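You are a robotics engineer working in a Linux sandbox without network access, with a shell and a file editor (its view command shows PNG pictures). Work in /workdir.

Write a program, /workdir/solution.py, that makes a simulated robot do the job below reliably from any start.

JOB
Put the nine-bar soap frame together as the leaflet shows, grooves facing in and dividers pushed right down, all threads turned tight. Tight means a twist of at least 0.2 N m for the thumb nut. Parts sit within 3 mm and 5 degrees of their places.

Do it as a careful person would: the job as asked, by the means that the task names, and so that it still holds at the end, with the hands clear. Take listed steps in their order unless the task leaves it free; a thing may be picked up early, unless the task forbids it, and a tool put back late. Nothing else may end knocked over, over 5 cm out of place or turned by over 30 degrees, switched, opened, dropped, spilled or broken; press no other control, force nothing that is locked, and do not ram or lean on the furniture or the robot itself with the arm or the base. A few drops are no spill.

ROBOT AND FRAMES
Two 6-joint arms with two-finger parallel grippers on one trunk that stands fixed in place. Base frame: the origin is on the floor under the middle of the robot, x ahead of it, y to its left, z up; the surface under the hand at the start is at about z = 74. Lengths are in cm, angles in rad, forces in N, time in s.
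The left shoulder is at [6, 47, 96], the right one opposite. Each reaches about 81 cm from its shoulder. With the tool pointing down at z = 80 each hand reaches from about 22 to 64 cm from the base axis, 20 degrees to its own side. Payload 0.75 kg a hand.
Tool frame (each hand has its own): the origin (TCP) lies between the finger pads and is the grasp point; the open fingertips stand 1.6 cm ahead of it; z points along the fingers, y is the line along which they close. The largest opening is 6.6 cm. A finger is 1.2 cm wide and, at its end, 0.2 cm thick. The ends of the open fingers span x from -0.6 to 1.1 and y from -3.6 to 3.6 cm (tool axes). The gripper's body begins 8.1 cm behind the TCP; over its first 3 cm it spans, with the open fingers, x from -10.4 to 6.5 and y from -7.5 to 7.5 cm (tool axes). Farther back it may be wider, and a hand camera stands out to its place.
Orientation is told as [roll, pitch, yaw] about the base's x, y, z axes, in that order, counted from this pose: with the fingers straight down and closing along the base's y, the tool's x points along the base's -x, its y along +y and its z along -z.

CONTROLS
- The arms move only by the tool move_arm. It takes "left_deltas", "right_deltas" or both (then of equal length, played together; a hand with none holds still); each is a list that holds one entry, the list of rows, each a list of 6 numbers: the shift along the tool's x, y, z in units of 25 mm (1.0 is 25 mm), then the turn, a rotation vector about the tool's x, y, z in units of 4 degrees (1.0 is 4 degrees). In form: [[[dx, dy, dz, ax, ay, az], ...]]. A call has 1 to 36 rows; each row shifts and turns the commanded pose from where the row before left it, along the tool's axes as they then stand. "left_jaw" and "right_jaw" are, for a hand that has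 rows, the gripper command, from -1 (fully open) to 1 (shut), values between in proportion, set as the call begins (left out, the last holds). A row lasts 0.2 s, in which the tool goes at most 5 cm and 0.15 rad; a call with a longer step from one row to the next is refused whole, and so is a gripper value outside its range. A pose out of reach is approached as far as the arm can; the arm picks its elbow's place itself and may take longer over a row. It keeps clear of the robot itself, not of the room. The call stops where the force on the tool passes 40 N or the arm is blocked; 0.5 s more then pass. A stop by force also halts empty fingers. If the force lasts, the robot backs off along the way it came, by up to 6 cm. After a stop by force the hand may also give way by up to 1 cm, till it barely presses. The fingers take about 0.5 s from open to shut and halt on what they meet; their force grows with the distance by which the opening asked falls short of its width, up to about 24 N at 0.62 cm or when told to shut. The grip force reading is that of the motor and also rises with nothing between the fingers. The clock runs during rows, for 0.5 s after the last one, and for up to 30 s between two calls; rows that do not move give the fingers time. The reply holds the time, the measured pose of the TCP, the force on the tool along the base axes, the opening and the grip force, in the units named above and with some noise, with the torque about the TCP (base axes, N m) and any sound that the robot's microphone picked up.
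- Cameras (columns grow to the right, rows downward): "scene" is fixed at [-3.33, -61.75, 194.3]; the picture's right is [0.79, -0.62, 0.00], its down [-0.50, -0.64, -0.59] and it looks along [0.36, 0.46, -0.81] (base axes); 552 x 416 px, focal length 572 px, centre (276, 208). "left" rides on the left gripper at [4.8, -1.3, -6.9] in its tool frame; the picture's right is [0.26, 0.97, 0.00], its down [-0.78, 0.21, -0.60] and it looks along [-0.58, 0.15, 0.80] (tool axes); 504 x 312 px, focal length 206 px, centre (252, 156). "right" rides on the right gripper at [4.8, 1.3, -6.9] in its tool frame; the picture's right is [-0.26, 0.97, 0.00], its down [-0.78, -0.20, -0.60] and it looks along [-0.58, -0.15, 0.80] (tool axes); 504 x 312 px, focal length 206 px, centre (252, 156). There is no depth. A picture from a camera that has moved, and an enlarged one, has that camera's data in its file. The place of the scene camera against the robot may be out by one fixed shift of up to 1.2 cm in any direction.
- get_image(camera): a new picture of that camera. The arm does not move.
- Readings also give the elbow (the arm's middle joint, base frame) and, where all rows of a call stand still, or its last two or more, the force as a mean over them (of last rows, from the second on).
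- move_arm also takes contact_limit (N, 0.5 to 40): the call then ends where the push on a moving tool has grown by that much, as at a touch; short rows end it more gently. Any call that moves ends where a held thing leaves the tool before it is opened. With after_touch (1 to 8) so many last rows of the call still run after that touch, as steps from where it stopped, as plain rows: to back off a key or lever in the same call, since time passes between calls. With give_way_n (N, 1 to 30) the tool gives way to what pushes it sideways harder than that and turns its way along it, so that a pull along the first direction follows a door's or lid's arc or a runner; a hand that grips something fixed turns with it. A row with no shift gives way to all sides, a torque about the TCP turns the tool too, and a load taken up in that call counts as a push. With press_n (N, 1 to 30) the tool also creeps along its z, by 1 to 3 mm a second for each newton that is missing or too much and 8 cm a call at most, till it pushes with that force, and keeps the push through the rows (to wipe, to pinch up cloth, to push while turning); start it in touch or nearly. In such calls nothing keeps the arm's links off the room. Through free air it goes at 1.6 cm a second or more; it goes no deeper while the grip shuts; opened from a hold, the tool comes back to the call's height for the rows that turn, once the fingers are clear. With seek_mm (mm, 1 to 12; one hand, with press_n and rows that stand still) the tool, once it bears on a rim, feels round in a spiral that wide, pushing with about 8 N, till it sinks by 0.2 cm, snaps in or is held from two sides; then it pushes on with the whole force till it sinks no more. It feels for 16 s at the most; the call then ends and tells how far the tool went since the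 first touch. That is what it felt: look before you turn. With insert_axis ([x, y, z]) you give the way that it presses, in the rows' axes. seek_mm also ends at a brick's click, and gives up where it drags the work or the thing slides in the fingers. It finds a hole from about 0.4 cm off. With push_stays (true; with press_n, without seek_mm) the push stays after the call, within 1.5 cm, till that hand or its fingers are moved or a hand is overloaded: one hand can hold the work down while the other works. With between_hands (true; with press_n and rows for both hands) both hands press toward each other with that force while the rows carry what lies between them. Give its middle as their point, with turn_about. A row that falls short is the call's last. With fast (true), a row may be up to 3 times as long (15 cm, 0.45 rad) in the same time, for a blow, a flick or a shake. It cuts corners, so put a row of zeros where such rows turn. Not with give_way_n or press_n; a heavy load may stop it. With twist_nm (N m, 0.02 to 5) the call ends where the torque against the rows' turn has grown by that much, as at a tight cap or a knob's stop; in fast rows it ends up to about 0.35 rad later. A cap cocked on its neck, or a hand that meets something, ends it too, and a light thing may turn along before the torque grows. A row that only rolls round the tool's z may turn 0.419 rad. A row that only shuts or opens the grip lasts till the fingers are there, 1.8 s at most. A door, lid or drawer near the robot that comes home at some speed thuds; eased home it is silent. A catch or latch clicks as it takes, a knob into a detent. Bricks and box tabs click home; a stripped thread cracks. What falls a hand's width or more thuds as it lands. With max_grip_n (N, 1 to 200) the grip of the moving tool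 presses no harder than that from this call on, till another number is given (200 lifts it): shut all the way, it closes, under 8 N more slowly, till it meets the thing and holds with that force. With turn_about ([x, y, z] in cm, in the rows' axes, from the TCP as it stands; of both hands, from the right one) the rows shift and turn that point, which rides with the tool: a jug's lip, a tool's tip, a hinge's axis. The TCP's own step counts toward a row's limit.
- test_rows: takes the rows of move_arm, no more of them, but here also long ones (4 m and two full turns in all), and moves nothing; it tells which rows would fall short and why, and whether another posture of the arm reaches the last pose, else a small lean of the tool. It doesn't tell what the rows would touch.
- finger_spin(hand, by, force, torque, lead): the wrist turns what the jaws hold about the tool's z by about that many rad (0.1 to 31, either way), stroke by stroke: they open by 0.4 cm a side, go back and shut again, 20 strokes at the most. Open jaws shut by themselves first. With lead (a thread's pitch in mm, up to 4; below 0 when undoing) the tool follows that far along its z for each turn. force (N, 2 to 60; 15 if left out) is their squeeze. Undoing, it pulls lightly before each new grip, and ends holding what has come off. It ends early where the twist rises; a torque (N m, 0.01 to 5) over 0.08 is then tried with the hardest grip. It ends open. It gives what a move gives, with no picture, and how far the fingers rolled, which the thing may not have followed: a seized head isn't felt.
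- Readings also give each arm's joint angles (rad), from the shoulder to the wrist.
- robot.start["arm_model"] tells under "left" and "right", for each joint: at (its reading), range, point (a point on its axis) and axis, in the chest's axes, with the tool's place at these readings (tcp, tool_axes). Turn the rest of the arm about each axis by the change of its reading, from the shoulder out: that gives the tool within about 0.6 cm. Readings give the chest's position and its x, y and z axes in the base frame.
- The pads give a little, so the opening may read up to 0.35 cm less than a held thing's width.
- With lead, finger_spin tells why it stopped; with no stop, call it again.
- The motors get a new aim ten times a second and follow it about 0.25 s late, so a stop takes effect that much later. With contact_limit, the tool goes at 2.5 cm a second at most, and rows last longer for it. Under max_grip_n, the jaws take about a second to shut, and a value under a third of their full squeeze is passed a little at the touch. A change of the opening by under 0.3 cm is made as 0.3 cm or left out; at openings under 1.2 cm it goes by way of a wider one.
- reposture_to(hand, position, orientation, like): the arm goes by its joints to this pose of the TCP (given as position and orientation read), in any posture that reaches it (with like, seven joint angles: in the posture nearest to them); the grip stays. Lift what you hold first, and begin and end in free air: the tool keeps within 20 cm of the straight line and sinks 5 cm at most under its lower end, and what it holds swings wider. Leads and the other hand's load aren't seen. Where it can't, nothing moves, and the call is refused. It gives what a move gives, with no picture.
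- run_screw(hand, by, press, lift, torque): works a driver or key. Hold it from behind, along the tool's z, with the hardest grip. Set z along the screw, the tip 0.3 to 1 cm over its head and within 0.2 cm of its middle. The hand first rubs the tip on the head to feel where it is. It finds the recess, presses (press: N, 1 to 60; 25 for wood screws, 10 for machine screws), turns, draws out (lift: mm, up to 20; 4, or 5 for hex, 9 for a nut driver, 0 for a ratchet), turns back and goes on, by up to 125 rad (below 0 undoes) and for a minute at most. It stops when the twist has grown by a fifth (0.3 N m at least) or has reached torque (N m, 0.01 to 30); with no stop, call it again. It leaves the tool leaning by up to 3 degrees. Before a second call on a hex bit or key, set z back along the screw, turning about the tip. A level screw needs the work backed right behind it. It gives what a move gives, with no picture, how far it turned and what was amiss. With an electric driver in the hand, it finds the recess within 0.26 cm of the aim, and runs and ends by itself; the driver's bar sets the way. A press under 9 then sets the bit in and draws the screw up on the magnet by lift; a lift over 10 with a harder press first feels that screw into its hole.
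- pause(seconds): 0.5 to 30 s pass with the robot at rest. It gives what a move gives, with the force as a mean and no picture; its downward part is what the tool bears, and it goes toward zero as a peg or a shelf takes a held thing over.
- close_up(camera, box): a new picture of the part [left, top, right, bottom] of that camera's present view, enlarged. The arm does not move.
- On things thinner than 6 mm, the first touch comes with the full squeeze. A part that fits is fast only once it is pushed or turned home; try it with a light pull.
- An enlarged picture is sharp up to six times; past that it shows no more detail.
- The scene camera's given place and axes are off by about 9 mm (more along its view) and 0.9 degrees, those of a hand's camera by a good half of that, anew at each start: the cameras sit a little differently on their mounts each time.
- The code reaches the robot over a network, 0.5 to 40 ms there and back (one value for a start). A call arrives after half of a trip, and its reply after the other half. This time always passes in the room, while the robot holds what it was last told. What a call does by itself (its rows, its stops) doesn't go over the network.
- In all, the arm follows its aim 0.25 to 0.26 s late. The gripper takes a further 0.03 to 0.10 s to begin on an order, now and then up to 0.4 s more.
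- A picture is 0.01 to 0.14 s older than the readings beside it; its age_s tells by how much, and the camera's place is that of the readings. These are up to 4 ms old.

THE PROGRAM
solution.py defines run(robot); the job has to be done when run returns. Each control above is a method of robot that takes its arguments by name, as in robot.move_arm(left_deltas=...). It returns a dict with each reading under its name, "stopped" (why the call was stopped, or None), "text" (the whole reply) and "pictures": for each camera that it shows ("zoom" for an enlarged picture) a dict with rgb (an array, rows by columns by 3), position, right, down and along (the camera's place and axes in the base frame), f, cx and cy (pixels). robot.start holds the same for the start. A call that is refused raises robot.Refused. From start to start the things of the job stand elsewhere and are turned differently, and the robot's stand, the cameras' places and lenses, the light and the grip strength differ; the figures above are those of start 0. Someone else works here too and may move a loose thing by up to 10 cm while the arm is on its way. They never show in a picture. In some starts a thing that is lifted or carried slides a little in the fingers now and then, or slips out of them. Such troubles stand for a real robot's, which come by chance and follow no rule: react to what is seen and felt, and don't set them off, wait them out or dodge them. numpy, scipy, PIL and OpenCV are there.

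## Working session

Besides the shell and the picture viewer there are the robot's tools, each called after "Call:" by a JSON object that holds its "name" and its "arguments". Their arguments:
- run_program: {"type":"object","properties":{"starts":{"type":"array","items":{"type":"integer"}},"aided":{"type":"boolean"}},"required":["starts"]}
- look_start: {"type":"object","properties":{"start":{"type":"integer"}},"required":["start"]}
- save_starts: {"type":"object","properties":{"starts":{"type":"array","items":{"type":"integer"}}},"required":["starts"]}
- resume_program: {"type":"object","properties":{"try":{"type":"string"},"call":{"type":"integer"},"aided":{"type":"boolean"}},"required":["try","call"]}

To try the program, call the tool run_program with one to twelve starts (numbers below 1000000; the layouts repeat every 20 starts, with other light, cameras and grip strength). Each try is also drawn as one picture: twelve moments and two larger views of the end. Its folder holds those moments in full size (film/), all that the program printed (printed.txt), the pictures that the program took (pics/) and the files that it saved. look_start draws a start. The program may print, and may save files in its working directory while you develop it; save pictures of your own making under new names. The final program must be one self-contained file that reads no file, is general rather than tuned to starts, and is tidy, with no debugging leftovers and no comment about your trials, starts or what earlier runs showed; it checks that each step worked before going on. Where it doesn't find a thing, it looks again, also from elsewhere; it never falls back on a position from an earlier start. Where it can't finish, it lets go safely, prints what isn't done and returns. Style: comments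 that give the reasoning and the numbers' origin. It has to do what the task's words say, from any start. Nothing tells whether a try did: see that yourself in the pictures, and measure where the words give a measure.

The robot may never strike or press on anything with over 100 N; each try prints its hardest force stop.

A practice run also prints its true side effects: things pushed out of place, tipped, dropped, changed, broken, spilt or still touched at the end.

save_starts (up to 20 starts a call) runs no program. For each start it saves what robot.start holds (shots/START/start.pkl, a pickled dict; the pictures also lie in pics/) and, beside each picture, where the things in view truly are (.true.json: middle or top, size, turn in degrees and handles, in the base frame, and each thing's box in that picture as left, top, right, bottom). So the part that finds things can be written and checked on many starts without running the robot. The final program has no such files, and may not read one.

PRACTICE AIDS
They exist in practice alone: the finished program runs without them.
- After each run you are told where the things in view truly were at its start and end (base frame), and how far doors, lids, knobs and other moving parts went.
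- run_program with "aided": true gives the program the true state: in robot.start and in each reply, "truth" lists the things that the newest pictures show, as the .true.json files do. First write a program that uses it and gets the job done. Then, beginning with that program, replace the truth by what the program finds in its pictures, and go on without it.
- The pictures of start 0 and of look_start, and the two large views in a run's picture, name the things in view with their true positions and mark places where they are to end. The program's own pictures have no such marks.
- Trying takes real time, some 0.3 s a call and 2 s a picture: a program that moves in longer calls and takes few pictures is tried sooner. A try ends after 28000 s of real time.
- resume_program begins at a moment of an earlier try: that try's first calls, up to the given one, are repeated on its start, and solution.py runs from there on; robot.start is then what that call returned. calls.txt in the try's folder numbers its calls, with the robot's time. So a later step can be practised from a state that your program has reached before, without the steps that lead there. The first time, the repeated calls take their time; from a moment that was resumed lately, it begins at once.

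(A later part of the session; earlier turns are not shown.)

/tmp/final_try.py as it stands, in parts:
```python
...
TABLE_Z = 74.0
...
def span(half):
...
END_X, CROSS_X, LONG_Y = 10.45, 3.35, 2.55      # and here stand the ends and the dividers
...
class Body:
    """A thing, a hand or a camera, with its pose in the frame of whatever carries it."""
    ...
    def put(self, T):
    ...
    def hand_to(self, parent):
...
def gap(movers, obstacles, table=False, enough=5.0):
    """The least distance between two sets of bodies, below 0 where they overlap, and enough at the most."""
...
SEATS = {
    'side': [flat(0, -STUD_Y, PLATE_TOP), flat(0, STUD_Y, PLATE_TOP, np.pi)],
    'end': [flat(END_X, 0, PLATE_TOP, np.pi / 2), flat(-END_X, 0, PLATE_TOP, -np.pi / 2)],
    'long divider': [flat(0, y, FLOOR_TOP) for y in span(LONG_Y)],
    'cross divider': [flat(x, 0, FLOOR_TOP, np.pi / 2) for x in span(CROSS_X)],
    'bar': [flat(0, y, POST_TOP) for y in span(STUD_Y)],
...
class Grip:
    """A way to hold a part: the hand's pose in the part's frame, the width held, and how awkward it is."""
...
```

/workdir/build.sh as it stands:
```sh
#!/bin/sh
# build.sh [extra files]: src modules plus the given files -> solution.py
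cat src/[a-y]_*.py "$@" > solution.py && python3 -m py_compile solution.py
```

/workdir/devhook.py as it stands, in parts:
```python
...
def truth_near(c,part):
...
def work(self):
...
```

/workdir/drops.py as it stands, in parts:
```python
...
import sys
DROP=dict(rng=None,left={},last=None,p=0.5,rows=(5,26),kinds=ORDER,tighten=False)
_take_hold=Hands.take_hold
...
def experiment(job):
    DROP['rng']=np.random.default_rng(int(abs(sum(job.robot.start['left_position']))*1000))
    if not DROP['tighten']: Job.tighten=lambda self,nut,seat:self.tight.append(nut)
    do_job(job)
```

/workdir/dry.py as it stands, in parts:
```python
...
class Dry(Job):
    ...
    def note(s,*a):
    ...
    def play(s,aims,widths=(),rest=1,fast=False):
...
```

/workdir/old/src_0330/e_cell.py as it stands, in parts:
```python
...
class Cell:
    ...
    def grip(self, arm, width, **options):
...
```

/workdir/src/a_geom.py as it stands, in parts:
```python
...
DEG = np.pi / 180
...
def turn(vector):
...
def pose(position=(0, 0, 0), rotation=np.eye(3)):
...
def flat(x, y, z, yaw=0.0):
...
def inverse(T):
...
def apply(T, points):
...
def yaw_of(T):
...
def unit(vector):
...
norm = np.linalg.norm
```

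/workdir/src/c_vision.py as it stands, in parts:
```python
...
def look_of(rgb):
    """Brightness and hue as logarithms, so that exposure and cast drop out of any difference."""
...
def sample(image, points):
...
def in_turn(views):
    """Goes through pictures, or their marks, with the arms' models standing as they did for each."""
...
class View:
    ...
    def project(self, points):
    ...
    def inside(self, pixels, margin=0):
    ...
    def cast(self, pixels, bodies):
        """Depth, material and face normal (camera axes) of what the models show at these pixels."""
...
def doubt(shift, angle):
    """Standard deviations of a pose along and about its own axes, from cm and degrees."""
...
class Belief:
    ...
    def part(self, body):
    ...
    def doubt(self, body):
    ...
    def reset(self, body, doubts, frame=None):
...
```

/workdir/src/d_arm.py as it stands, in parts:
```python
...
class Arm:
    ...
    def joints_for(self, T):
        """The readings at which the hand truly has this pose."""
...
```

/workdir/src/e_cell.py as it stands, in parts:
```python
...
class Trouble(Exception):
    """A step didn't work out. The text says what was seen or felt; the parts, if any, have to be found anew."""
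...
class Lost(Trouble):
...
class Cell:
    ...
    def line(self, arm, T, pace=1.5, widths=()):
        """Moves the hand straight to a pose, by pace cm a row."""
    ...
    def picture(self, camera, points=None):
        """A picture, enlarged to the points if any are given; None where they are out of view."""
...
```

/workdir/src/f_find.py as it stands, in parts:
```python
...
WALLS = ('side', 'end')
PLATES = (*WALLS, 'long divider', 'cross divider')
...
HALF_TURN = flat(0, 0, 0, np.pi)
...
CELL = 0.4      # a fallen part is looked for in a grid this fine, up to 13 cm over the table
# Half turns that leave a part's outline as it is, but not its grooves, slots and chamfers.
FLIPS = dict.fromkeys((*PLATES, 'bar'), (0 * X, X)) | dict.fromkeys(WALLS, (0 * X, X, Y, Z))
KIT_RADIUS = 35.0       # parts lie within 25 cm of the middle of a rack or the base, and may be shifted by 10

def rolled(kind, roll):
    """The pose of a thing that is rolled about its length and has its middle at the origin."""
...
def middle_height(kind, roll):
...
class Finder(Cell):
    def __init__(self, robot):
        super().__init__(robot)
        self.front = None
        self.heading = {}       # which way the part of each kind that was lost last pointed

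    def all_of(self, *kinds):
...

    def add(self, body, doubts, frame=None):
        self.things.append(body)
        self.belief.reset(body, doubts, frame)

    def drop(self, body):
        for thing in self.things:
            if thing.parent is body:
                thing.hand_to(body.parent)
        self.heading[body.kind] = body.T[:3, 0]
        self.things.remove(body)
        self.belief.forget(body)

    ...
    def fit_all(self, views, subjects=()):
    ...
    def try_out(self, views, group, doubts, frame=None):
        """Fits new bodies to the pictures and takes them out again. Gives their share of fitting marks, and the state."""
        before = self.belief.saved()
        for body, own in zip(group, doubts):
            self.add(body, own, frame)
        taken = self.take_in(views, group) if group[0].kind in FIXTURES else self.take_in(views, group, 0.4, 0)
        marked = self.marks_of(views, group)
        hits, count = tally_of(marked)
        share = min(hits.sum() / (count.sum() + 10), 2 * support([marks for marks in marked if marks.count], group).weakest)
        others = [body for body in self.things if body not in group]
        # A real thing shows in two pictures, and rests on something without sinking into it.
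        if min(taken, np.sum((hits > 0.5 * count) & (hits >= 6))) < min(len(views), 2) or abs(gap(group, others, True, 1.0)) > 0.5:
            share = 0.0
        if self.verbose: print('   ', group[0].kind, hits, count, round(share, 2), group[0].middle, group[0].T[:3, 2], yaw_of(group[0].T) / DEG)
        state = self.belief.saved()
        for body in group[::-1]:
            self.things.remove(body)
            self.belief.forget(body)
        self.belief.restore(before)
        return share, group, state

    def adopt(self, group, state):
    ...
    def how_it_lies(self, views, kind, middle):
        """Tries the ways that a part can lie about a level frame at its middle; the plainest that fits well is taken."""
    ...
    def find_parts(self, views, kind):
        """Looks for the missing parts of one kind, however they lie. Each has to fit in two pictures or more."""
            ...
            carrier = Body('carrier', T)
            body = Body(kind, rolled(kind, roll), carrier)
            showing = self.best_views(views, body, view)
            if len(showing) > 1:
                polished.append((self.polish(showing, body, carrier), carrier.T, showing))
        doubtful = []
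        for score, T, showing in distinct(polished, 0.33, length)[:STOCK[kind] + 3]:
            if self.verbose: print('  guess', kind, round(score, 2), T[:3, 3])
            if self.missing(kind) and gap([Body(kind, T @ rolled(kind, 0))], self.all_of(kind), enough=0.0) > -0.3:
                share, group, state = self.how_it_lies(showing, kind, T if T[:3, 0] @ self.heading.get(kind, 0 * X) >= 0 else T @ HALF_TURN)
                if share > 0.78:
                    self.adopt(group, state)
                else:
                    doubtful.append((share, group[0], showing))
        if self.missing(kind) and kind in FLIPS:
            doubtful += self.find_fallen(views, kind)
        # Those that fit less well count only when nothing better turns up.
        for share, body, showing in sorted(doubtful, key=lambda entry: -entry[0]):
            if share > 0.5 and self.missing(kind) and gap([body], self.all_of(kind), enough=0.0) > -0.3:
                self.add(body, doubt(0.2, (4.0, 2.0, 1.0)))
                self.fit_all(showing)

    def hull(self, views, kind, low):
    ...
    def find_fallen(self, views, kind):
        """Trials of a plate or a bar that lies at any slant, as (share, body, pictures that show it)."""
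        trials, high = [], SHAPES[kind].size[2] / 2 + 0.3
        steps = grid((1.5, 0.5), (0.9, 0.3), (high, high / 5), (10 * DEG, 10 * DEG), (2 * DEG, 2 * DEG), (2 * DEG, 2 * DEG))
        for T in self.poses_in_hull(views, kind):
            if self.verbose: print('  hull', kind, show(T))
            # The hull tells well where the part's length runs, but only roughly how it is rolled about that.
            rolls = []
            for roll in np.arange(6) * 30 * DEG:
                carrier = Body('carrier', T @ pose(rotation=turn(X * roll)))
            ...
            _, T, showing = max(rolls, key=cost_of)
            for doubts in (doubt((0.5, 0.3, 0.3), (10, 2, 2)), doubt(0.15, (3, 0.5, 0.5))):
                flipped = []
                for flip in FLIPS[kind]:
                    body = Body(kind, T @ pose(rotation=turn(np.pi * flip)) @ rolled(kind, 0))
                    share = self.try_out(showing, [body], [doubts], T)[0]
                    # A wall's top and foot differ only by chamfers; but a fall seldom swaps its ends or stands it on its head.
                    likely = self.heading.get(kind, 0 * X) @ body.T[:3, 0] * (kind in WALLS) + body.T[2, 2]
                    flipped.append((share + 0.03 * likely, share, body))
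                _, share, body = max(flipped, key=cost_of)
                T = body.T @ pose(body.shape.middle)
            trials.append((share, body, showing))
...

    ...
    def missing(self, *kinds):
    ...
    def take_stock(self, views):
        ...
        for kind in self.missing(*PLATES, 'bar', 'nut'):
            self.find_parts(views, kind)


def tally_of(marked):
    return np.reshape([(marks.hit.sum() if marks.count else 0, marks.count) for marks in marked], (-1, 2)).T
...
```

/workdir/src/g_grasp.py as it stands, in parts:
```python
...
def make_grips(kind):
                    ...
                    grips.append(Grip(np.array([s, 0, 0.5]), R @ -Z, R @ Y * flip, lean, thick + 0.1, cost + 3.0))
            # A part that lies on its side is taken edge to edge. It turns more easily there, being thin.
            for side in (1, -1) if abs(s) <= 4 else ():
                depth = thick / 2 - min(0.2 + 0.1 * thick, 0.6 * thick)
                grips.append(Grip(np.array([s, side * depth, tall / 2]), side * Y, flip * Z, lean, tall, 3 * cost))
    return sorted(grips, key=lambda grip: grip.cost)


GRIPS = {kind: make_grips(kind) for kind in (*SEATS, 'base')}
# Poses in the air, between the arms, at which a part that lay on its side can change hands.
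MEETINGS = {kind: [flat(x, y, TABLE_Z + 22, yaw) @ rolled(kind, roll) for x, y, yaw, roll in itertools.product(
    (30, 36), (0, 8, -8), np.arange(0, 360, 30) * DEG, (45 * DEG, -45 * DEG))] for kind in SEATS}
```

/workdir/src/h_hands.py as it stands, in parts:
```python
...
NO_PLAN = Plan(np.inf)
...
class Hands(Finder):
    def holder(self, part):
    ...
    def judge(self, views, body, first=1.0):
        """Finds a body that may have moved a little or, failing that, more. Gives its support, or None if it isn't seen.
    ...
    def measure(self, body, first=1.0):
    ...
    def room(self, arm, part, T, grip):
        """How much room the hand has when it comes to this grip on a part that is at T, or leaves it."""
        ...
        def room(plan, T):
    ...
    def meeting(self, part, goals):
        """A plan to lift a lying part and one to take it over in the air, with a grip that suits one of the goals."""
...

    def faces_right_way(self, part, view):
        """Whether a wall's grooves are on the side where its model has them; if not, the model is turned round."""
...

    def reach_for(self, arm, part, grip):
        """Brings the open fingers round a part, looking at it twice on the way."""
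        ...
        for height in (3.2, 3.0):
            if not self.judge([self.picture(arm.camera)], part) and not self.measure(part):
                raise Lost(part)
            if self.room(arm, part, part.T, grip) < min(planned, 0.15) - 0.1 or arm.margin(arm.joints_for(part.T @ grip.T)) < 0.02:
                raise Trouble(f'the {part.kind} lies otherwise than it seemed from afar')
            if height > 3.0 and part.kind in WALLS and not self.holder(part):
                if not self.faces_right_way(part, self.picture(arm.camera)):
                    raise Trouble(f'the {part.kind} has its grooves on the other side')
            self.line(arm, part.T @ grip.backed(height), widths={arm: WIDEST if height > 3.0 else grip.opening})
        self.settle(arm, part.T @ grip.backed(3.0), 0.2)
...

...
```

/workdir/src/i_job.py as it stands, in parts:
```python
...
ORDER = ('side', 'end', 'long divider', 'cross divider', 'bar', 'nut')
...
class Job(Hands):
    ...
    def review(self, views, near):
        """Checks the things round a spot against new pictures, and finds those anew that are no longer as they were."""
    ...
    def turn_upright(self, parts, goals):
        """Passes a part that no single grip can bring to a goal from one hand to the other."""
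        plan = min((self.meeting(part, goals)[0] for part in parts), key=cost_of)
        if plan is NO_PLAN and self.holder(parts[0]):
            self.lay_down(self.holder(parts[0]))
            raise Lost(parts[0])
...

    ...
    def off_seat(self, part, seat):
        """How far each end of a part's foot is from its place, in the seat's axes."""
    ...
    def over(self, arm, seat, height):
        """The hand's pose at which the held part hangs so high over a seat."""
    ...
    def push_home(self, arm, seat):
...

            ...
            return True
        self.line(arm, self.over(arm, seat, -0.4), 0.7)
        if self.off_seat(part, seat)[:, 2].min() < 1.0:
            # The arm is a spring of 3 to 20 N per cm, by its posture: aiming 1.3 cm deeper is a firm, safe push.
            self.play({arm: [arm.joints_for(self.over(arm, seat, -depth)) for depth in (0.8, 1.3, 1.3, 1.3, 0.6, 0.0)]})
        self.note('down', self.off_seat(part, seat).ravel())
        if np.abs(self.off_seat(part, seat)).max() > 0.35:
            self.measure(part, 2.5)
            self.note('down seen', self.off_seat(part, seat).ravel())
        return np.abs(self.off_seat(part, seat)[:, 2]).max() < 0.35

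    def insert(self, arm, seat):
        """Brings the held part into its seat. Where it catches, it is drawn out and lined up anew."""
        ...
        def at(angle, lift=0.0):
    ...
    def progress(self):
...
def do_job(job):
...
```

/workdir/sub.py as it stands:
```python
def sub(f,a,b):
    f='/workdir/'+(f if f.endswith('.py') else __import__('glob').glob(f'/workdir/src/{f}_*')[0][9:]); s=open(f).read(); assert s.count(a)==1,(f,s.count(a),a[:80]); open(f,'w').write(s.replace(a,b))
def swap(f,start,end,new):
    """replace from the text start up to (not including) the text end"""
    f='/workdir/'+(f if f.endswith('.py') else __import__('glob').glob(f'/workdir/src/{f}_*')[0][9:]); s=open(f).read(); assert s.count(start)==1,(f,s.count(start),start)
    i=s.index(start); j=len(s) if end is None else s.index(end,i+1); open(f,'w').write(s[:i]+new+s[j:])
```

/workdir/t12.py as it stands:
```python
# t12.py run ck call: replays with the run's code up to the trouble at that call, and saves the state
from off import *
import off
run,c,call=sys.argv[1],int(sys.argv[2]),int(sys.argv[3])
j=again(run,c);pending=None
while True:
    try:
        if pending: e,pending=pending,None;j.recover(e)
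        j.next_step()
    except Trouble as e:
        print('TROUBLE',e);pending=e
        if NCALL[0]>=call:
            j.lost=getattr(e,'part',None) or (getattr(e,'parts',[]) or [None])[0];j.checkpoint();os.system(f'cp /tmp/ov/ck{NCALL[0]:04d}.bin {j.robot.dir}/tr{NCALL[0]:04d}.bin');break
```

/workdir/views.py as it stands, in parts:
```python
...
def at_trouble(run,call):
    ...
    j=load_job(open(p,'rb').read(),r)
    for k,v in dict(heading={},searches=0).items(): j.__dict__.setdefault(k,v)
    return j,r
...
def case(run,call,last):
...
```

```bash
cd /workdir && python3 - <<'E'
from sub import *
# duplicates
sub('f',"""    def add(self, body, doubts, frame=None):""","""    def is_known(self, body):
        \"\"\"Whether another thing of the same kind is already noted at that very place.\"\"\"
        return any(np.all(np.abs(apply(inverse(other.T), body.middle) - other.shape.middle) < 0.3 * other.shape.size + 0.4)
                   for other in self.all_of(body.kind) if other is not body)

    def add(self, body, doubts, frame=None):""")
sub('f',"""        if min(taken, np.sum((hits > 0.5 * count) & (hits >= 6))) < min(len(views), 2) or abs(gap(group, others, True, 1.0)) > 0.5:
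            share = 0.0
""","""        shows = min(taken, np.sum((hits > 0.5 * count) & (hits >= 6))) >= min(len(views), 2)
        if not shows or abs(gap(group, others, True, 1.0)) > 0.5 or self.is_known(group[0]):
            share = 0.0
""")
sub('f',"""            if self.missing(kind) and gap([Body(kind, T @ rolled(kind, 0))], self.all_of(kind), enough=0.0) > -0.3:
                share, group, state = self.how_it_lies(showing, kind, T if T[:3, 0] @ self.heading.get(kind, 0 * X) >= 0 else T @ HALF_TURN)
                if share > 0.78:
                    self.adopt(group, state)
""","""            if self.missing(kind) and not self.is_known(Body(kind, T @ rolled(kind, 0))):
                share, group, state = self.how_it_lies(showing, kind, T)
                if share > 0.78:
                    self.adopt(group, state)
                    self.orient(views, group[0])
""")
sub('f',"""            if share > 0.5 and self.missing(kind) and gap([body], self.all_of(kind), enough=0.0) > -0.3:
                self.add(body, doubt(0.2, (4.0, 2.0, 1.0)))
                self.fit_all(showing)
""","""            if share > 0.5 and self.missing(kind) and not self.is_known(body):
                self.add(body, doubt(0.2, (4.0, 2.0, 1.0)))
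                self.orient(views, body)
                self.fit_all(showing)

    def grooves_seen(self, views, wall):
        \"\"\"Above 0 if the pictures show a wall's grooves on the face where its model has them, below 0 if on the other.

        A groove shows as a line at least 20 percent darker than the wood; the grain's lines stay under 6 percent.
        \"\"\"
        xs, zs = np.meshgrid(np.linspace(-1.2, 1.2, 41), np.linspace(0.6, 4.0, 8))
        votes = 0.0
        for view in in_turn(views):
            for face, x in itertools.product((1, -1), span(CROSS_X if wall.kind == 'side' else LONG_Y)):
                points = apply(wall.T, np.stack([x + xs, np.full_like(xs, 0.55 * face), zs], -1))
                pixels, depth = view.project(points), apply(inverse(view.camera.T), points)[..., 2]
                nearest = view.cast(pixels.reshape(-1, 2), self.scene)[0].reshape(depth.shape)
                rows = pixels[np.all(view.inside(pixels) & (depth > 2.0) & (nearest > depth - 0.3), axis=1)]
                if len(rows) > 2 and face * unit(view.camera.at - wall.middle) @ wall.T[:3, 1] > 0.15:
                    # Seven samples make a groove's width; where that is under 2.5 pixels, the picture counts less.
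                    wide = abs(np.linalg.det([rows[0, 7] - rows[0, 0], unit(rows[-1, 0] - rows[0, 0])]))
                    light = np.median(look_of(sample(view.rgb, rows))[..., 0], axis=0)
                    darker = np.max(np.minimum(light[:-14], light[14:]) - light[7:-7])
                    votes += face * np.clip(darker / 0.1 - 1, -0.5, 1) * min(wide / 2.5, 1) ** 2
        return votes

    def orient(self, views, wall):
        \"\"\"Turns a wall's model over if another way round is likelier. Gives whether it was right as it stood.

        The outline is the same all four ways round, and top and foot differ only by chamfers. But the grooves tell
        the faces apart, a fall or a push seldom swaps the ends, and otherwise a wall stands on its foot.
        \"\"\"
        if wall.kind not in WALLS:
            return True
        if wall not in self.headings:
            gone = sorted((body for body in self.gone if body.kind == wall.kind), key=lambda body: norm(body.middle - wall.middle))
            self.headings[wall] = gone[0].T[:3, 0] if gone else 0 * X
        T, grooves = wall.T, np.clip(self.grooves_seen(views, wall), -1.5, 1.5)
        ways = [T @ pose(wall.shape.middle, turn(np.pi * axis)) @ pose(-wall.shape.middle) for axis in (0 * X, X, Y, Z)]
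        best = max(ways, key=lambda U: (2 * grooves + 0.1) * U[:3, 1] @ T[:3, 1] + 1.5 * self.headings[wall] @ U[:3, 0] + U[2, 2])
        self.note('grooves', round(grooves, 2), [U is best for U in ways].index(True))
        if best is not ways[0]:
            wall.put(best)
            self.belief.reset(wall, doubt(0.3, (3.0, 1.0, 1.0)))
        return best is ways[0]
""")
sub('f',"""        self.heading = {}       # which way the part of each kind that was lost last pointed
""","""        self.gone, self.headings = [], {}       # the parts now missed, and which way each wall pointed before that
""")
sub('f',"""        self.heading[body.kind] = body.T[:3, 0]
""","""        body.hand_to(None)
        self.gone.append(body)
""")
sub('f',"""            self.find_parts(views, kind)

""","""            self.find_parts(views, kind)
        self.gone = [body for body in self.gone if self.missing(body.kind)]

""")
sub('f',"""                    # A wall's top and foot differ only by chamfers; but a fall seldom swaps its ends or stands it on its head.
                    likely = self.heading.get(kind, 0 * X) @ body.T[:3, 0] * (kind in WALLS) + body.T[2, 2]
                    flipped.append((share + 0.03 * likely, share, body))
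""","""                    flipped.append((share + 0.03 * body.T[2, 2], share, body))
""")
sub('f',"for flip in FLIPS[kind]:","for flip in (0 * X, X):")
sub('f',"if self.missing(kind) and kind in FLIPS:","if self.missing(kind) and kind != 'nut':")
sub('f',"""# Half turns that leave a part's outline as it is, but not its grooves, slots and chamfers.
FLIPS = dict.fromkeys((*PLATES, 'bar'), (0 * X, X)) | dict.fromkeys(WALLS, (0 * X, X, Y, Z))
""","")
sub('f',"""            for doubts in (doubt((0.5, 0.3, 0.3), (10, 2, 2)), doubt(0.15, (3, 0.5, 0.5))):
                flipped = []
""","""            for doubts in (doubt((0.5, 0.3, 0.3), (10, 2, 2)), doubt(0.15, (3, 0.5, 0.5))):
                # Half a roll leaves the outline as it is, but not the grooves and slots.
                flipped = []
""")
swap('h',"    def faces_right_way(","    def reach_for(","")
sub('h',"""            if not self.judge([self.picture(arm.camera)], part) and not self.measure(part):
                raise Lost(part)
            if self.room(""","""            views = [self.picture(arm.camera)]
            if not self.judge(views, part) and not self.measure(part):
                raise Lost(part)
            if self.room(""")
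sub('h',"""            if height > 3.0 and part.kind in WALLS and not self.holder(part):
                if not self.faces_right_way(part, self.picture(arm.camera)):
                    raise Trouble(f'the {part.kind} has its grooves on the other side')
""","""            if not self.holder(part) and not self.orient(views, part):
                raise Trouble(f'the {part.kind} has its grooves on the other side')
""")
E
grep -n "heading" src/*.py | cut -c1-140
```

```text
src/f_find.py:35:        self.gone, self.headings = [], {}       # the parts now missed, and which way each wall pointed before that
src/f_find.py:352:        if wall not in self.headings:
src/f_find.py:354:            self.headings[wall] = gone[0].T[:3, 0] if gone else 0 * X
src/f_find.py:357:        best = max(ways, key=lambda U: (2 * grooves + 0.1) * U[:3, 1] @ T[:3, 1] + 1.5 * self.headings[wall] @ U[:3, 0] + 
```

```bash
cd /workdir && python3 - <<'E'
from sub import *
sub('f',"def orient(self, views, wall):","def orient(self, views, wall, trust=0.1):")
sub('f',"""        best = max(ways, key=lambda U: (2 * grooves + 0.1) * U[:3, 1] @ T[:3, 1] + 1.5 * self.headings[wall] @ U[:3, 0] + U[2, 2])
""","""        best = max(ways, key=lambda U: 2 * grooves * U[:3, 1] @ T[:3, 1] + 1.5 * self.headings[wall] @ U[:3, 0] + U[2, 2]
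                   + trust * (U is ways[0]))
""")
sub('h',"not self.orient(views, part):","not self.orient(views, part, trust=3.0):")
sub('g',"""                grips.append(Grip(np.array([s, side * depth, tall / 2]), side * Y, flip * Z, lean, tall, 3 * cost))
""","""                grips.append(Grip(np.array([s, side * depth, tall / 2]), side * Y, flip * Z, lean, tall, 3 * cost))
                if abs(lean) > 29 * DEG:
                    grips.append(Grip(np.array([s, side * depth, tall / 2]), side * Y, flip * Z, 1.4 * lean, tall, 3 * cost))
            # And one that stands on its head, by its foot.
            if abs(s) <= 2 and kind != 'bar':
                grips.append(Grip(np.array([s, 0, 1.9]), Z, flip * Y, lean, thick, cost))
""")
swap('g',"# Poses in the air, between the arms",None,"""# Poses in the air, between the arms, at which a part can change hands and so be turned by a quarter of a roll.
MEETINGS = {kind: [flat(x, y, TABLE_Z + 22, yaw) @ rolled(kind, roll) for x, y, yaw, roll in itertools.product(
    (30, 36), (0, 8, -8), np.arange(0, 360, 30) * DEG, np.array([45, -45, 135, -135]) * DEG)] for kind in SEATS}
""")
sub('i',"""        plan = min((self.meeting(part, goals)[0] for part in parts), key=cost_of)
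        if plan is NO_PLAN and self.holder(parts[0]):
""","""        if all(part.T[2, 2] < -0.5 or self.holder(part) and self.holder(part).grip.toward[2] > 0.5 for part in parts):
            # A part that stands on its head is passed twice; the first time only brings it onto its side.
            goals = [flat(33, 0, TABLE_Z + 15, yaw) @ rolled(parts[0].kind, roll)
                     for yaw, roll in itertools.product(np.arange(4) * 90 * DEG, span(90 * DEG))]
        plan = min((self.meeting(part, goals)[0] for part in parts), key=cost_of)
        if plan is NO_PLAN and self.holder(parts[0]):
""")
swap('i',"""        self.line(arm, self.over(arm, seat, -0.4), 0.7)
""","""        self.note('down',""","""        # A wall is kept against its guides, since its foot clears the edge of the raised floor by only 0.5 mm.
        for outward in (0.06, 0.35) if part.kind in WALLS else (0.0,):
            aim = seat @ pose(-outward * Y)
            if outward > 0.1:
                self.line(arm, self.over(arm, aim, 0.9), 0.5)
            self.line(arm, self.over(arm, aim, -0.4), 0.7)
            if self.off_seat(part, seat)[:, 2].min() < 1.0:
                # The arm is a spring of 3 to 20 N per cm, by its posture: aiming 1.3 cm deeper is a firm, safe push.
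                self.play({arm: [arm.joints_for(self.over(arm, aim, -depth)) for depth in (0.8, 1.3, 1.3, 1.3, 0.6, 0.0)]})
            if not 0.25 < self.off_seat(part, seat)[:, 2].max() < 0.7:
                break
""")
E
grep -h " down \[" runs/03[01]_*/log.txt | grep -v seen | wc -l; for f in runs/03[01]_*/log.txt; do awk '/ plan /{k=$4} / down \[/{if (k=="side"||k=="end") print $0}' $f; done | sed 's/.*down//; s/[][]//g' > /tmp/d.txt; python3 -c "
import numpy as np
np.set_printoptions(suppress=True,precision=2)
D=np.loadtxt('/tmp/d.txt');print(len(D));print(np.percentile(D,(0,5,50,95,100),axis=0))"; cat dry.py | head -50
```

```text
226
94
[[-0.62 -0.57 -0.19 -0.61 -0.55 -0.14]
 [-0.24 -0.2  -0.05 -0.24 -0.22 -0.08]
 [ 0.01  0.04  0.07  0.01  0.04  0.08]
 [ 0.19  0.2   0.31  0.19  0.22  0.36]
 [ 0.64  0.51  2.07  0.65  0.49  2.33]]
# kinematic dry run of the whole job on true layouts: dry.py [-v] layouts...
from off import *
import json
def truth_things(start):
    seen={}
    for c in ['scene','left','right']:
        for t in json.load(open(f'/workdir/shots/{start%20}/pics/000_{c}.true.json'))['things']: seen[(t['name'],tuple(t['centre']))]=t
    return list(seen.values())
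def world(start):
    ts=[t for t in truth_things(start) if t['name'] in KIND];out=[];racks={}
    for rk,k in(('long rack','long divider'),('short rack','cross divider')):
        ds=[t for t in ts if t['name']==k];m=np.mean([t['centre'] for t in ds],0)
        racks[rk]=Body(rk,flat(m[0],m[1],74,ds[0]['yaw']*DEG)@pose((0,.2,0)));out.append(racks[rk])
    for t in ts:
        k=KIND[t['name']];tilt=t['tilt']*DEG if t['tilt']!=180 else 0
        opts=[Body(k,flat(*t['centre'],t['yaw']*DEG+(np.pi if k in('side','end') else 0)+y)@rolled(k,s*tilt)) for s in(1,-1) for y in ((0,np.pi/2) if k=='nut' else (0,))]
        b=max(opts,key=lambda b:gap([b],list(racks.values()),True))
        if k in PLATES: b.hand_to(racks['long rack' if k in('side','long divider') else 'short rack'])
        out.append(b)
    return out
import off;off.PITCH=5.0;off.MOST_TRIES=12
class Dry(Job):
    def __init__(s,st):
        class R: start=pickle.load(open(f'/workdir/shots/{st%20}/start.pkl','rb'))
        super().__init__(R);s.surveys=9;s.last={};s.out=[];s.moves=0;s.touch=None
        for b in world(st): s.add(b,doubt(.01,.01))
        s.first_yaw=yaw_of(s.base.T);racks=s.all_of('long rack','short rack');s.front=s.all_of('short rack')[0].at[0]-19.9
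        s.keep_off[0].put(flat(s.front,0,74));s.keep_off+=[Body('leaflet',flat(s.front+41,np.mean([r.at[1] for r in racks]),74))]
    def note(s,*a):
        if a[0] in('plan','TROUBLE','handover','tighten','HIT','base at') or V: s.out.append(' '.join(map(str,a)))
    def checkpoint(s): pass
    def call(s,*a,**k): return {}
    def settle(s,arm,T,within=0): s.follow({arm:[arm.joints_for(T)]})
    def play(s,aims,widths=(),rest=1,fast=False):
        s.moves+=1
        for arm,w in dict(widths).items(): arm.stand(arm.q,w)
        for arm,own in aims.items():
            if own:
                arm.stand(own[-1],arm.width);arm.aim=own[-1]
            arm.torque=-.5*arm.hand.T[:3,2]
    def follow(s,paths,widths=(),fast=False):
        for arm,path in paths.items():
            g=min(arm.gap_at(q,[b for b in s.obstacles if b.kind!='nut' and not(arm.held and (b.kind.endswith('rack') or s.base in b.chain()))],dict(widths).get(arm),table=not arm.held) for q in path)
            if g<-.05 and len(paths)==1: s.note('HIT',round(g,1),sys._getframe(2).f_code.co_name,sys._getframe(3).f_code.co_name)
        super().follow(paths,widths,fast)
    def shut_on(s,arm,part,grip): arm.stand(arm.q,grip.width)
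    def picture(s,*a): return None
    def fit(s,*a,**k): return {}
    def judge(s,*a): return Support(1,1,100)
    def faces_right_way(s,*a): return True
```

```bash
cd /workdir && python3 - <<'E'
from sub import *
swap('i',"""            if not 0.25 < self.off_seat(part, seat)[:, 2].max() < 0.7:
""","""        return np.abs(self.off_seat(part, seat)[:, 2]).max() < 0.35""","""            self.note('down', self.off_seat(part, seat).ravel())
            if np.abs(self.off_seat(part, seat)).max() > 0.3:
                self.measure(part, 2.5)
                self.note('down seen', self.off_seat(part, seat).ravel())
            if not 0.3 < self.off_seat(part, seat)[:, 2].max() < 0.7:
                break
""")
sub('dry.py',"def faces_right_way(s,*a): return True","def orient(s,*a,**k): return True")
E
sed -n 50,80p dry.py
```

```text
    def orient(s,*a,**k): return True
    def measure(s,*a): return Support(1,1,100)
    def survey(s): pass
V='-v' in sys.argv
if __name__=='__main__':
  for st in [int(a) for a in sys.argv[1:] if a[0]!='-']:
    t0=time.time();j=Dry(st);MOST_TRIES=12
    try: j.work()
    except Exception: j.out.append(traceback.format_exc()[-500:])
    costs=[l.split(' [')[0].split() for l in j.out if l.startswith('plan')]
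    print(st,'done',j.progress(),'moves',j.moves,f'{time.time()-t0:.0f}s',j.base.at[:2],round(yaw_of(j.base.T)/DEG),'over',round(j.front-j.base.corners[:,0].min(),1),' '.join(c[1][0]+c[-3][0].upper()+c[-2]+('' if c[-1]=='True' else '>') for c in costs),flush=True)
    for l in dict.fromkeys(j.out):
        if V or l.startswith(('TROUBLE','HIT','Trace','handover')) or 'Error' in l: print('   ',l[:500 if 'Error' in l else 150])
```

```bash
cd /workdir && cat > t14.py <<'E'
# dry run with one part put in an odd pose: t14.py layout:kind:roll:dx ...
from dry import *
import off
for a in sys.argv[1:]:
    st,kind,roll,dx=a.split(':');kind=kind.replace('_',' ');roll=float(roll)*DEG
    t0=time.time();j=Dry(int(st));p=max(j.all_of(kind),key=lambda b:b.at[0]);rack=p.parent;p.hand_to(None)
    m=p.middle+float(dx)*X
    p.put(flat(m[0],m[1],74+middle_height(kind,roll)+(0.8 if float(dx)==0 else 0),yaw_of(p.T))@rolled(kind,roll))
    goal=sum(len(SEATS[k]) for k in ORDER[:ORDER.index(kind)+1])
    _n=j.next_step;j.next_step=lambda:j.progress()<goal and _n()
    j.relocate=lambda lost:None
    try: j.work()
    except Exception: j.out.append(traceback.format_exc()[-500:])
    print(a,p.middle,'done',j.progress(),'of',goal,f'{time.time()-t0:.0f}s',flush=True)
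    for l in dict.fromkeys(j.out):
        if l.startswith(('TROUBLE','HIT','Trace','handover')) or 'Error' in l: print('   ',l[:500 if 'Error' in l else 130])
E
(OPENBLAS_NUM_THREADS=1 python3 t14.py 14:end:180:5.5 2:end:90:6 2:long_divider:180:0 > o1.txt 2>&1 &) ; OPENBLAS_NUM_THREADS=1 timeout 550 python3 t14.py 2:side:180:5.5 6:cross_divider:180:0 6:side:-90:6 > o2.txt 2>&1; sleep 5; cat o1.txt o2.txt
```

```text
14:end:180:5.5 [ 63.7 -22.5  76.3] done 3 of 4 16s
    TROUBLE no hand can bring a end from where it lies to where it has to go
2:end:90:6 [ 64.2  -27.5   74.55] done 3 of 4 30s
    TROUBLE no hand can bring a end from where it lies to where it has to go
2:long_divider:180:0 [ 31.14 -39.23 104.93] done 5 of 6 92s
    handover left 1.9 [1.56 0.   0.33] [  12.56   -0.   -179.56] [-2.35 -1.58  2.1 ] [-90.  -0.  -0.] [28.71 -7.26 97.48] [-74.33 128.
    handover right 14.7 [-2.35 -1.08  2.1 ] [-90.  -0.  -0.] [ 5.3  -1.35  2.1 ] [  39.46 -102.8  -102.8 ] [30.    9.48 97.48] [  -0. 
    TROUBLE the left arm has no clear way to [ 25.   2. 102.]
    TROUBLE the right arm has no clear way to [28. -9. 97.]
2:side:180:5.5 [59.3  -0.   76.02] done 1 of 2 44s
    handover left 3.0 [2.93 0.   0.38] [  35.89   -0.   -176.39] [-0.35 -1.31  2.3 ] [-90.  -0.  -0.] [29.19  1.41 97.63] [-40.52 151.
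    TROUBLE a side is not where it was
    TROUBLE no hand can bring a side from where it lies to where it has to go
6:cross_divider:180:0 [ 31.13  39.23 104.95] done 7 of 8 93s
    handover right 1.9 [-1.56  0.    0.33] [0. 8. 0.] [ 2.35 -1.58  2.1 ] [  0.   127.28 127.28] [28.71  7.26 97.48] [-119.82   69.18 
    handover left 14.7 [ 2.35 -1.08  2.1 ] [  0.   127.28 127.28] [-5.3  -1.35  2.1 ] [-85.58  32.85 -32.85] [30.   -9.48 97.48] [-135
    TROUBLE the right arm has no clear way to [ 25.  -2. 102.]
    TROUBLE the left arm has no clear way to [28.  9. 97.]
6:side:-90:6 [45.85 -1.5  77.9 ] done 2 of 2 33s
    handover left 2.6 [ 2.76 -1.32  2.3 ] [  16.68 -118.71 -118.71] [-1.35  0.    4.25] [180.   0.   0.] [29.19  1.41 94.37] [ -15.54 
```

```bash
cd /workdir && python3 - <<'E'
from sub import *
sub('i',"""        if all(part.T[2, 2] < -0.5 or self.holder(part) and self.holder(part).grip.toward[2] > 0.5 for part in parts):
""","""        if all((-self.holder(part).grip.toward[2] if self.holder(part) else part.T[2, 2]) < -0.5 for part in parts):
""")
swap('g',"""            # A part that lies on its side is taken edge to edge.""","""    return sorted(grips""","""            # A part that lies on its side is taken edge to edge. It turns more easily there, being thin.
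            for side in (1, -1) if abs(s) <= 4 else ():
                depth = thick / 2 - min(0.2 + 0.1 * thick, 0.6 * thick)
                for own in (lean, 1.4 * lean) if abs(lean) > 29 * DEG else (lean,):
                    grips.append(Grip(np.array([s, side * depth, tall / 2]), side * Y, flip * Z, own, tall, 3 * cost))
                # A wall is thick enough for one fingertip to be higher than the other, which adds 3 cm of reach.
                for R in [turn(X * roll * DEG) for roll in (8, -8) if kind in WALLS and abs(s) <= 2]:
                    grips.append(Grip(np.array([s, side * 0.05, tall / 2]), side * R @ Y, flip * R @ Z, lean, tall, 3 * cost + 5.0))
            # A plate that stands on its head is taken by its foot.
            if abs(s) <= 4 and kind != 'bar':
                grips.append(Grip(np.array([s, 0, 1.9]), Z, flip * Y, lean, thick, cost))
""")
E
(OPENBLAS_NUM_THREADS=1 python3 t14.py 14:end:180:5.5 2:end:90:6 2:long_divider:180:0 > o1.txt 2>&1 &) ; OPENBLAS_NUM_THREADS=1 timeout 550 python3 t14.py 2:side:180:5.5 6:cross_divider:180:0 2:side:-90:6 > o2.txt 2>&1; sleep 5; cat o1.txt o2.txt
```

```text
14:end:180:5.5 [ 63.7 -22.5  76.3] done 3 of 4 18s
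    TROUBLE no hand can bring a end from where it lies to where it has to go
2:end:90:6 [37.8   8.25 77.9 ] done 4 of 4 38s
    HIT -0.1 reach_for pick
    handover right 6.9 [-2.56  1.5   2.08] [81.86  6.58  5.72] [1.35 0.   4.25] [  0. 180.   0.] [31.41 -8.81 94.37] [  26.96  -46.7  
2:long_divider:180:0 [40.35 -2.2  78.1 ] done 6 of 6 52s
    handover left 1.9 [1.56 0.   0.33] [  12.56   -0.   -179.56] [-2.35 -1.58  2.1 ] [-90.  -0.  -0.] [28.71 -7.26 97.48] [-74.33 128.
    handover right 1.8 [-2.35 -1.08  2.1 ] [-90.  -0.  -0.] [2.35 0.   3.85] [  0. 180.   0.] [28.71  7.26 94.52] [-40.73  23.51 -56.7
2:side:180:5.5 [45.85 -2.2  77.9 ] done 2 of 2 47s
    handover left 3.0 [2.93 0.   0.38] [  35.89   -0.   -176.39] [-0.35 -1.31  2.3 ] [-90.  -0.  -0.] [29.19  1.41 97.63] [-40.52 151.
    handover right 1.9 [-0.35 -1.31  2.3 ] [-90.  -0.  -0.] [4.35 0.   4.25] [  0. 180.   0.] [28.59  7.19 94.37] [-40.73  23.51 -56.7
6:cross_divider:180:0 [37.8   1.85 78.1 ] done 8 of 8 56s
    handover right 1.9 [-1.56  0.    0.33] [0. 8. 0.] [ 2.35 -1.58  2.1 ] [  0.   127.28 127.28] [28.71  7.26 97.48] [-119.82   69.18 
    handover left 1.8 [ 2.35 -1.08  2.1 ] [  0.   127.28 127.28] [-2.35  0.    3.85] [180.   0.   0.] [28.71 -7.26 94.52] [ -26.96   4
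2:side:-90:6 [45.85 -2.2  77.9 ] done 2 of 2 35s
    handover left 6.6 [ 1.56 -1.5   2.52] [   7.97 -131.15 -114.01] [-2.56  0.    4.27] [179.56   0.    12.56] [29.19  1.41 94.37] [ -
```

```bash
cd /workdir && sed -i 's/for k,v in dict(heading={},searches=0)/for k,v in dict(headings={},gone=[],searches=0)/' views.py && cat > t15.py <<'E'
from views import *
import io,contextlib
for a in sys.argv[1:]:
    st,c,l=a.split(':');t0=time.time()
    j,views,lost=case('032_start'+st,int(c),int(l));old=list(j.things)
    j.review(views,lost.middle*(1,1,0)+75*Z)
    for b in j.things:
        if b not in old: print('==',a,b.kind,b.middle,'x',b.T[:3,0],'z',b.T[:3,2],truth_near(j,b),f'{time.time()-t0:.0f}s')
    print('== missing',j.missing())
E
(OPENBLAS_NUM_THREADS=1 python3 t15.py 140:73:82 142:216:226 143:220:238 154:185:199 150:115:129 > o1.txt 2>&1 &) ; OPENBLAS_NUM_THREADS=1 timeout 550 python3 t15.py 150:287:296 148:241:254 145:391:405 149:256:267 140:383:394 > o2.txt 2>&1; sleep 15; cat o1.txt o2.txt | grep -E "==|grooves|Error" | sed 's/  */ /g' | cut -c1-150
```

```text
[82 50s] grooves -1.5 1
== 140:73:82 side [50.04 26.65 79.71] x [-0.67 0.74 -0.02] z [0.74 0.67 0.04] TRUE [49.8, 26.3, 79.7] y-48.0 t88 84s
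== 140:73:82 long divider [49.29 31.1 76.92] x [-0.04 1. 0. ] z [-0.06 -0. 1. ] TRUE [49.1, 30.8, 76.9] y-88.0 t3 84s
== 140:73:82 long divider [45.7 30.98 76.95] x [-0.04 1. 0. ] z [-0.05 -0. 1. ] TRUE [45.5, 30.7, 76.9] y-88.0 t2 84s
== missing []
[226 113s] grooves -1.5 1
== 142:216:226 end [ 63.53 -26.19 74.52] x [-0.02 1. -0. ] z [1. 0.02 0.02] TRUE [63.9, -26.4, 74.5] y-89.0 t90 38s
== 142:216:226 cross divider [ 46.07 -27.33 76.88] x [-0. 1. -0.] z [0.06 0. 1. ] TRUE [46.4, -27.5, 76.9] y-90.0 t4 38s
== 142:216:226 cross divider [ 49.68 -27.32 76.93] x [-0. 1. 0.] z [ 0.04 -0. 1. ] TRUE [50.0, -27.5, 76.9] y-90.0 t4 38s
== missing []
[238 152s] grooves -1.5 1
== 143:220:238 end [ 49.3 -42.39 77.7 ] x [-0. 1. -0.] z [0.27 0. 0.96] TRUE [49.3, -42.6, 77.6] y-90.0 t17 32s
== missing []
[199 183s] grooves 1.5 0
[296 27s] grooves 1.5 0
== 150:287:296 end [ 51.24 -22.7 76.7 ] x [-0.04 1. 0. ] z [1. 0.04 0.01] TRUE [50.9, -22.6, 76.7] y-88.0 t90 27s
== missing []
[254 84s] grooves 1.5 2
== 148:241:254 side [37.7 -2.15 76.57] x [ 0.98 -0.2 0. ] z [0.2 0.98 0.01] TRUE [37.9, -2.1, 76.5] y169.0 t90 58s
== missing []
== 145:391:405 cross divider [ 45.11 -42.4 76.46] x [-0. 1. -0.02] z [0.15 0.02 0.99] TRUE [45.0, -42.5, 76.9] y-90.0 t7 37s
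== missing ['cross divider']
[267 164s] grooves 1.5 0
== 149:256:267 end [52.78 -4.85 78.7 ] x [-0.35 0.89 -0.29] z [0.93 0.38 0.01] TRUE [53.2, -4.6, 78.7] y-68.0 t90 43s
== missing []
[394 187s] grooves 1.5 0
== 140:383:394 end [47.44 1.68 76.61] x [-0.01 1. -0. ] z [ 1. 0.01 -0. ] TRUE [47.0, 1.4, 76.5] y-90.0 t90 22s
== missing []
```

```bash
cd /workdir && cat o1.txt | grep -E "==|grooves|Error" | sed 's/  */ /g' | cut -c1-150 | tail -7; python3 - <<'E'
from sub import *
sub('drops.py',"p=0.5,rows=(5,26),kinds=ORDER,tighten=False)","p=0.5,rows=(8,18),kinds=ORDER[:5],tighten=False,nuts=False)")
sub('drops.py',"    do_job(job)","""    if not DROP['nuts']:
        step=Job.next_step;Job.next_step=lambda self:None in self.seated['bar'] and step(self)
    do_job(job)""")
E
cp -r src old/src_033 && ./build.sh devhook.py drops.py
```

```text
== 142:216:226 cross divider [ 46.07 -27.33 76.88] x [-0. 1. -0.] z [0.06 0. 1. ] TRUE [46.4, -27.5, 76.9] y-90.0 t4 38s
== 142:216:226 cross divider [ 49.68 -27.32 76.93] x [-0. 1. 0.] z [ 0.04 -0. 1. ] TRUE [50.0, -27.5, 76.9] y-90.0 t4 38s
== missing []
[238 152s] grooves -1.5 1
== 143:220:238 end [ 49.3 -42.39 77.7 ] x [-0. 1. -0.] z [0.27 0. 0.96] TRUE [49.3, -42.6, 77.6] y-90.0 t17 32s
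== missing []
[199 183s] grooves 1.5 0
```

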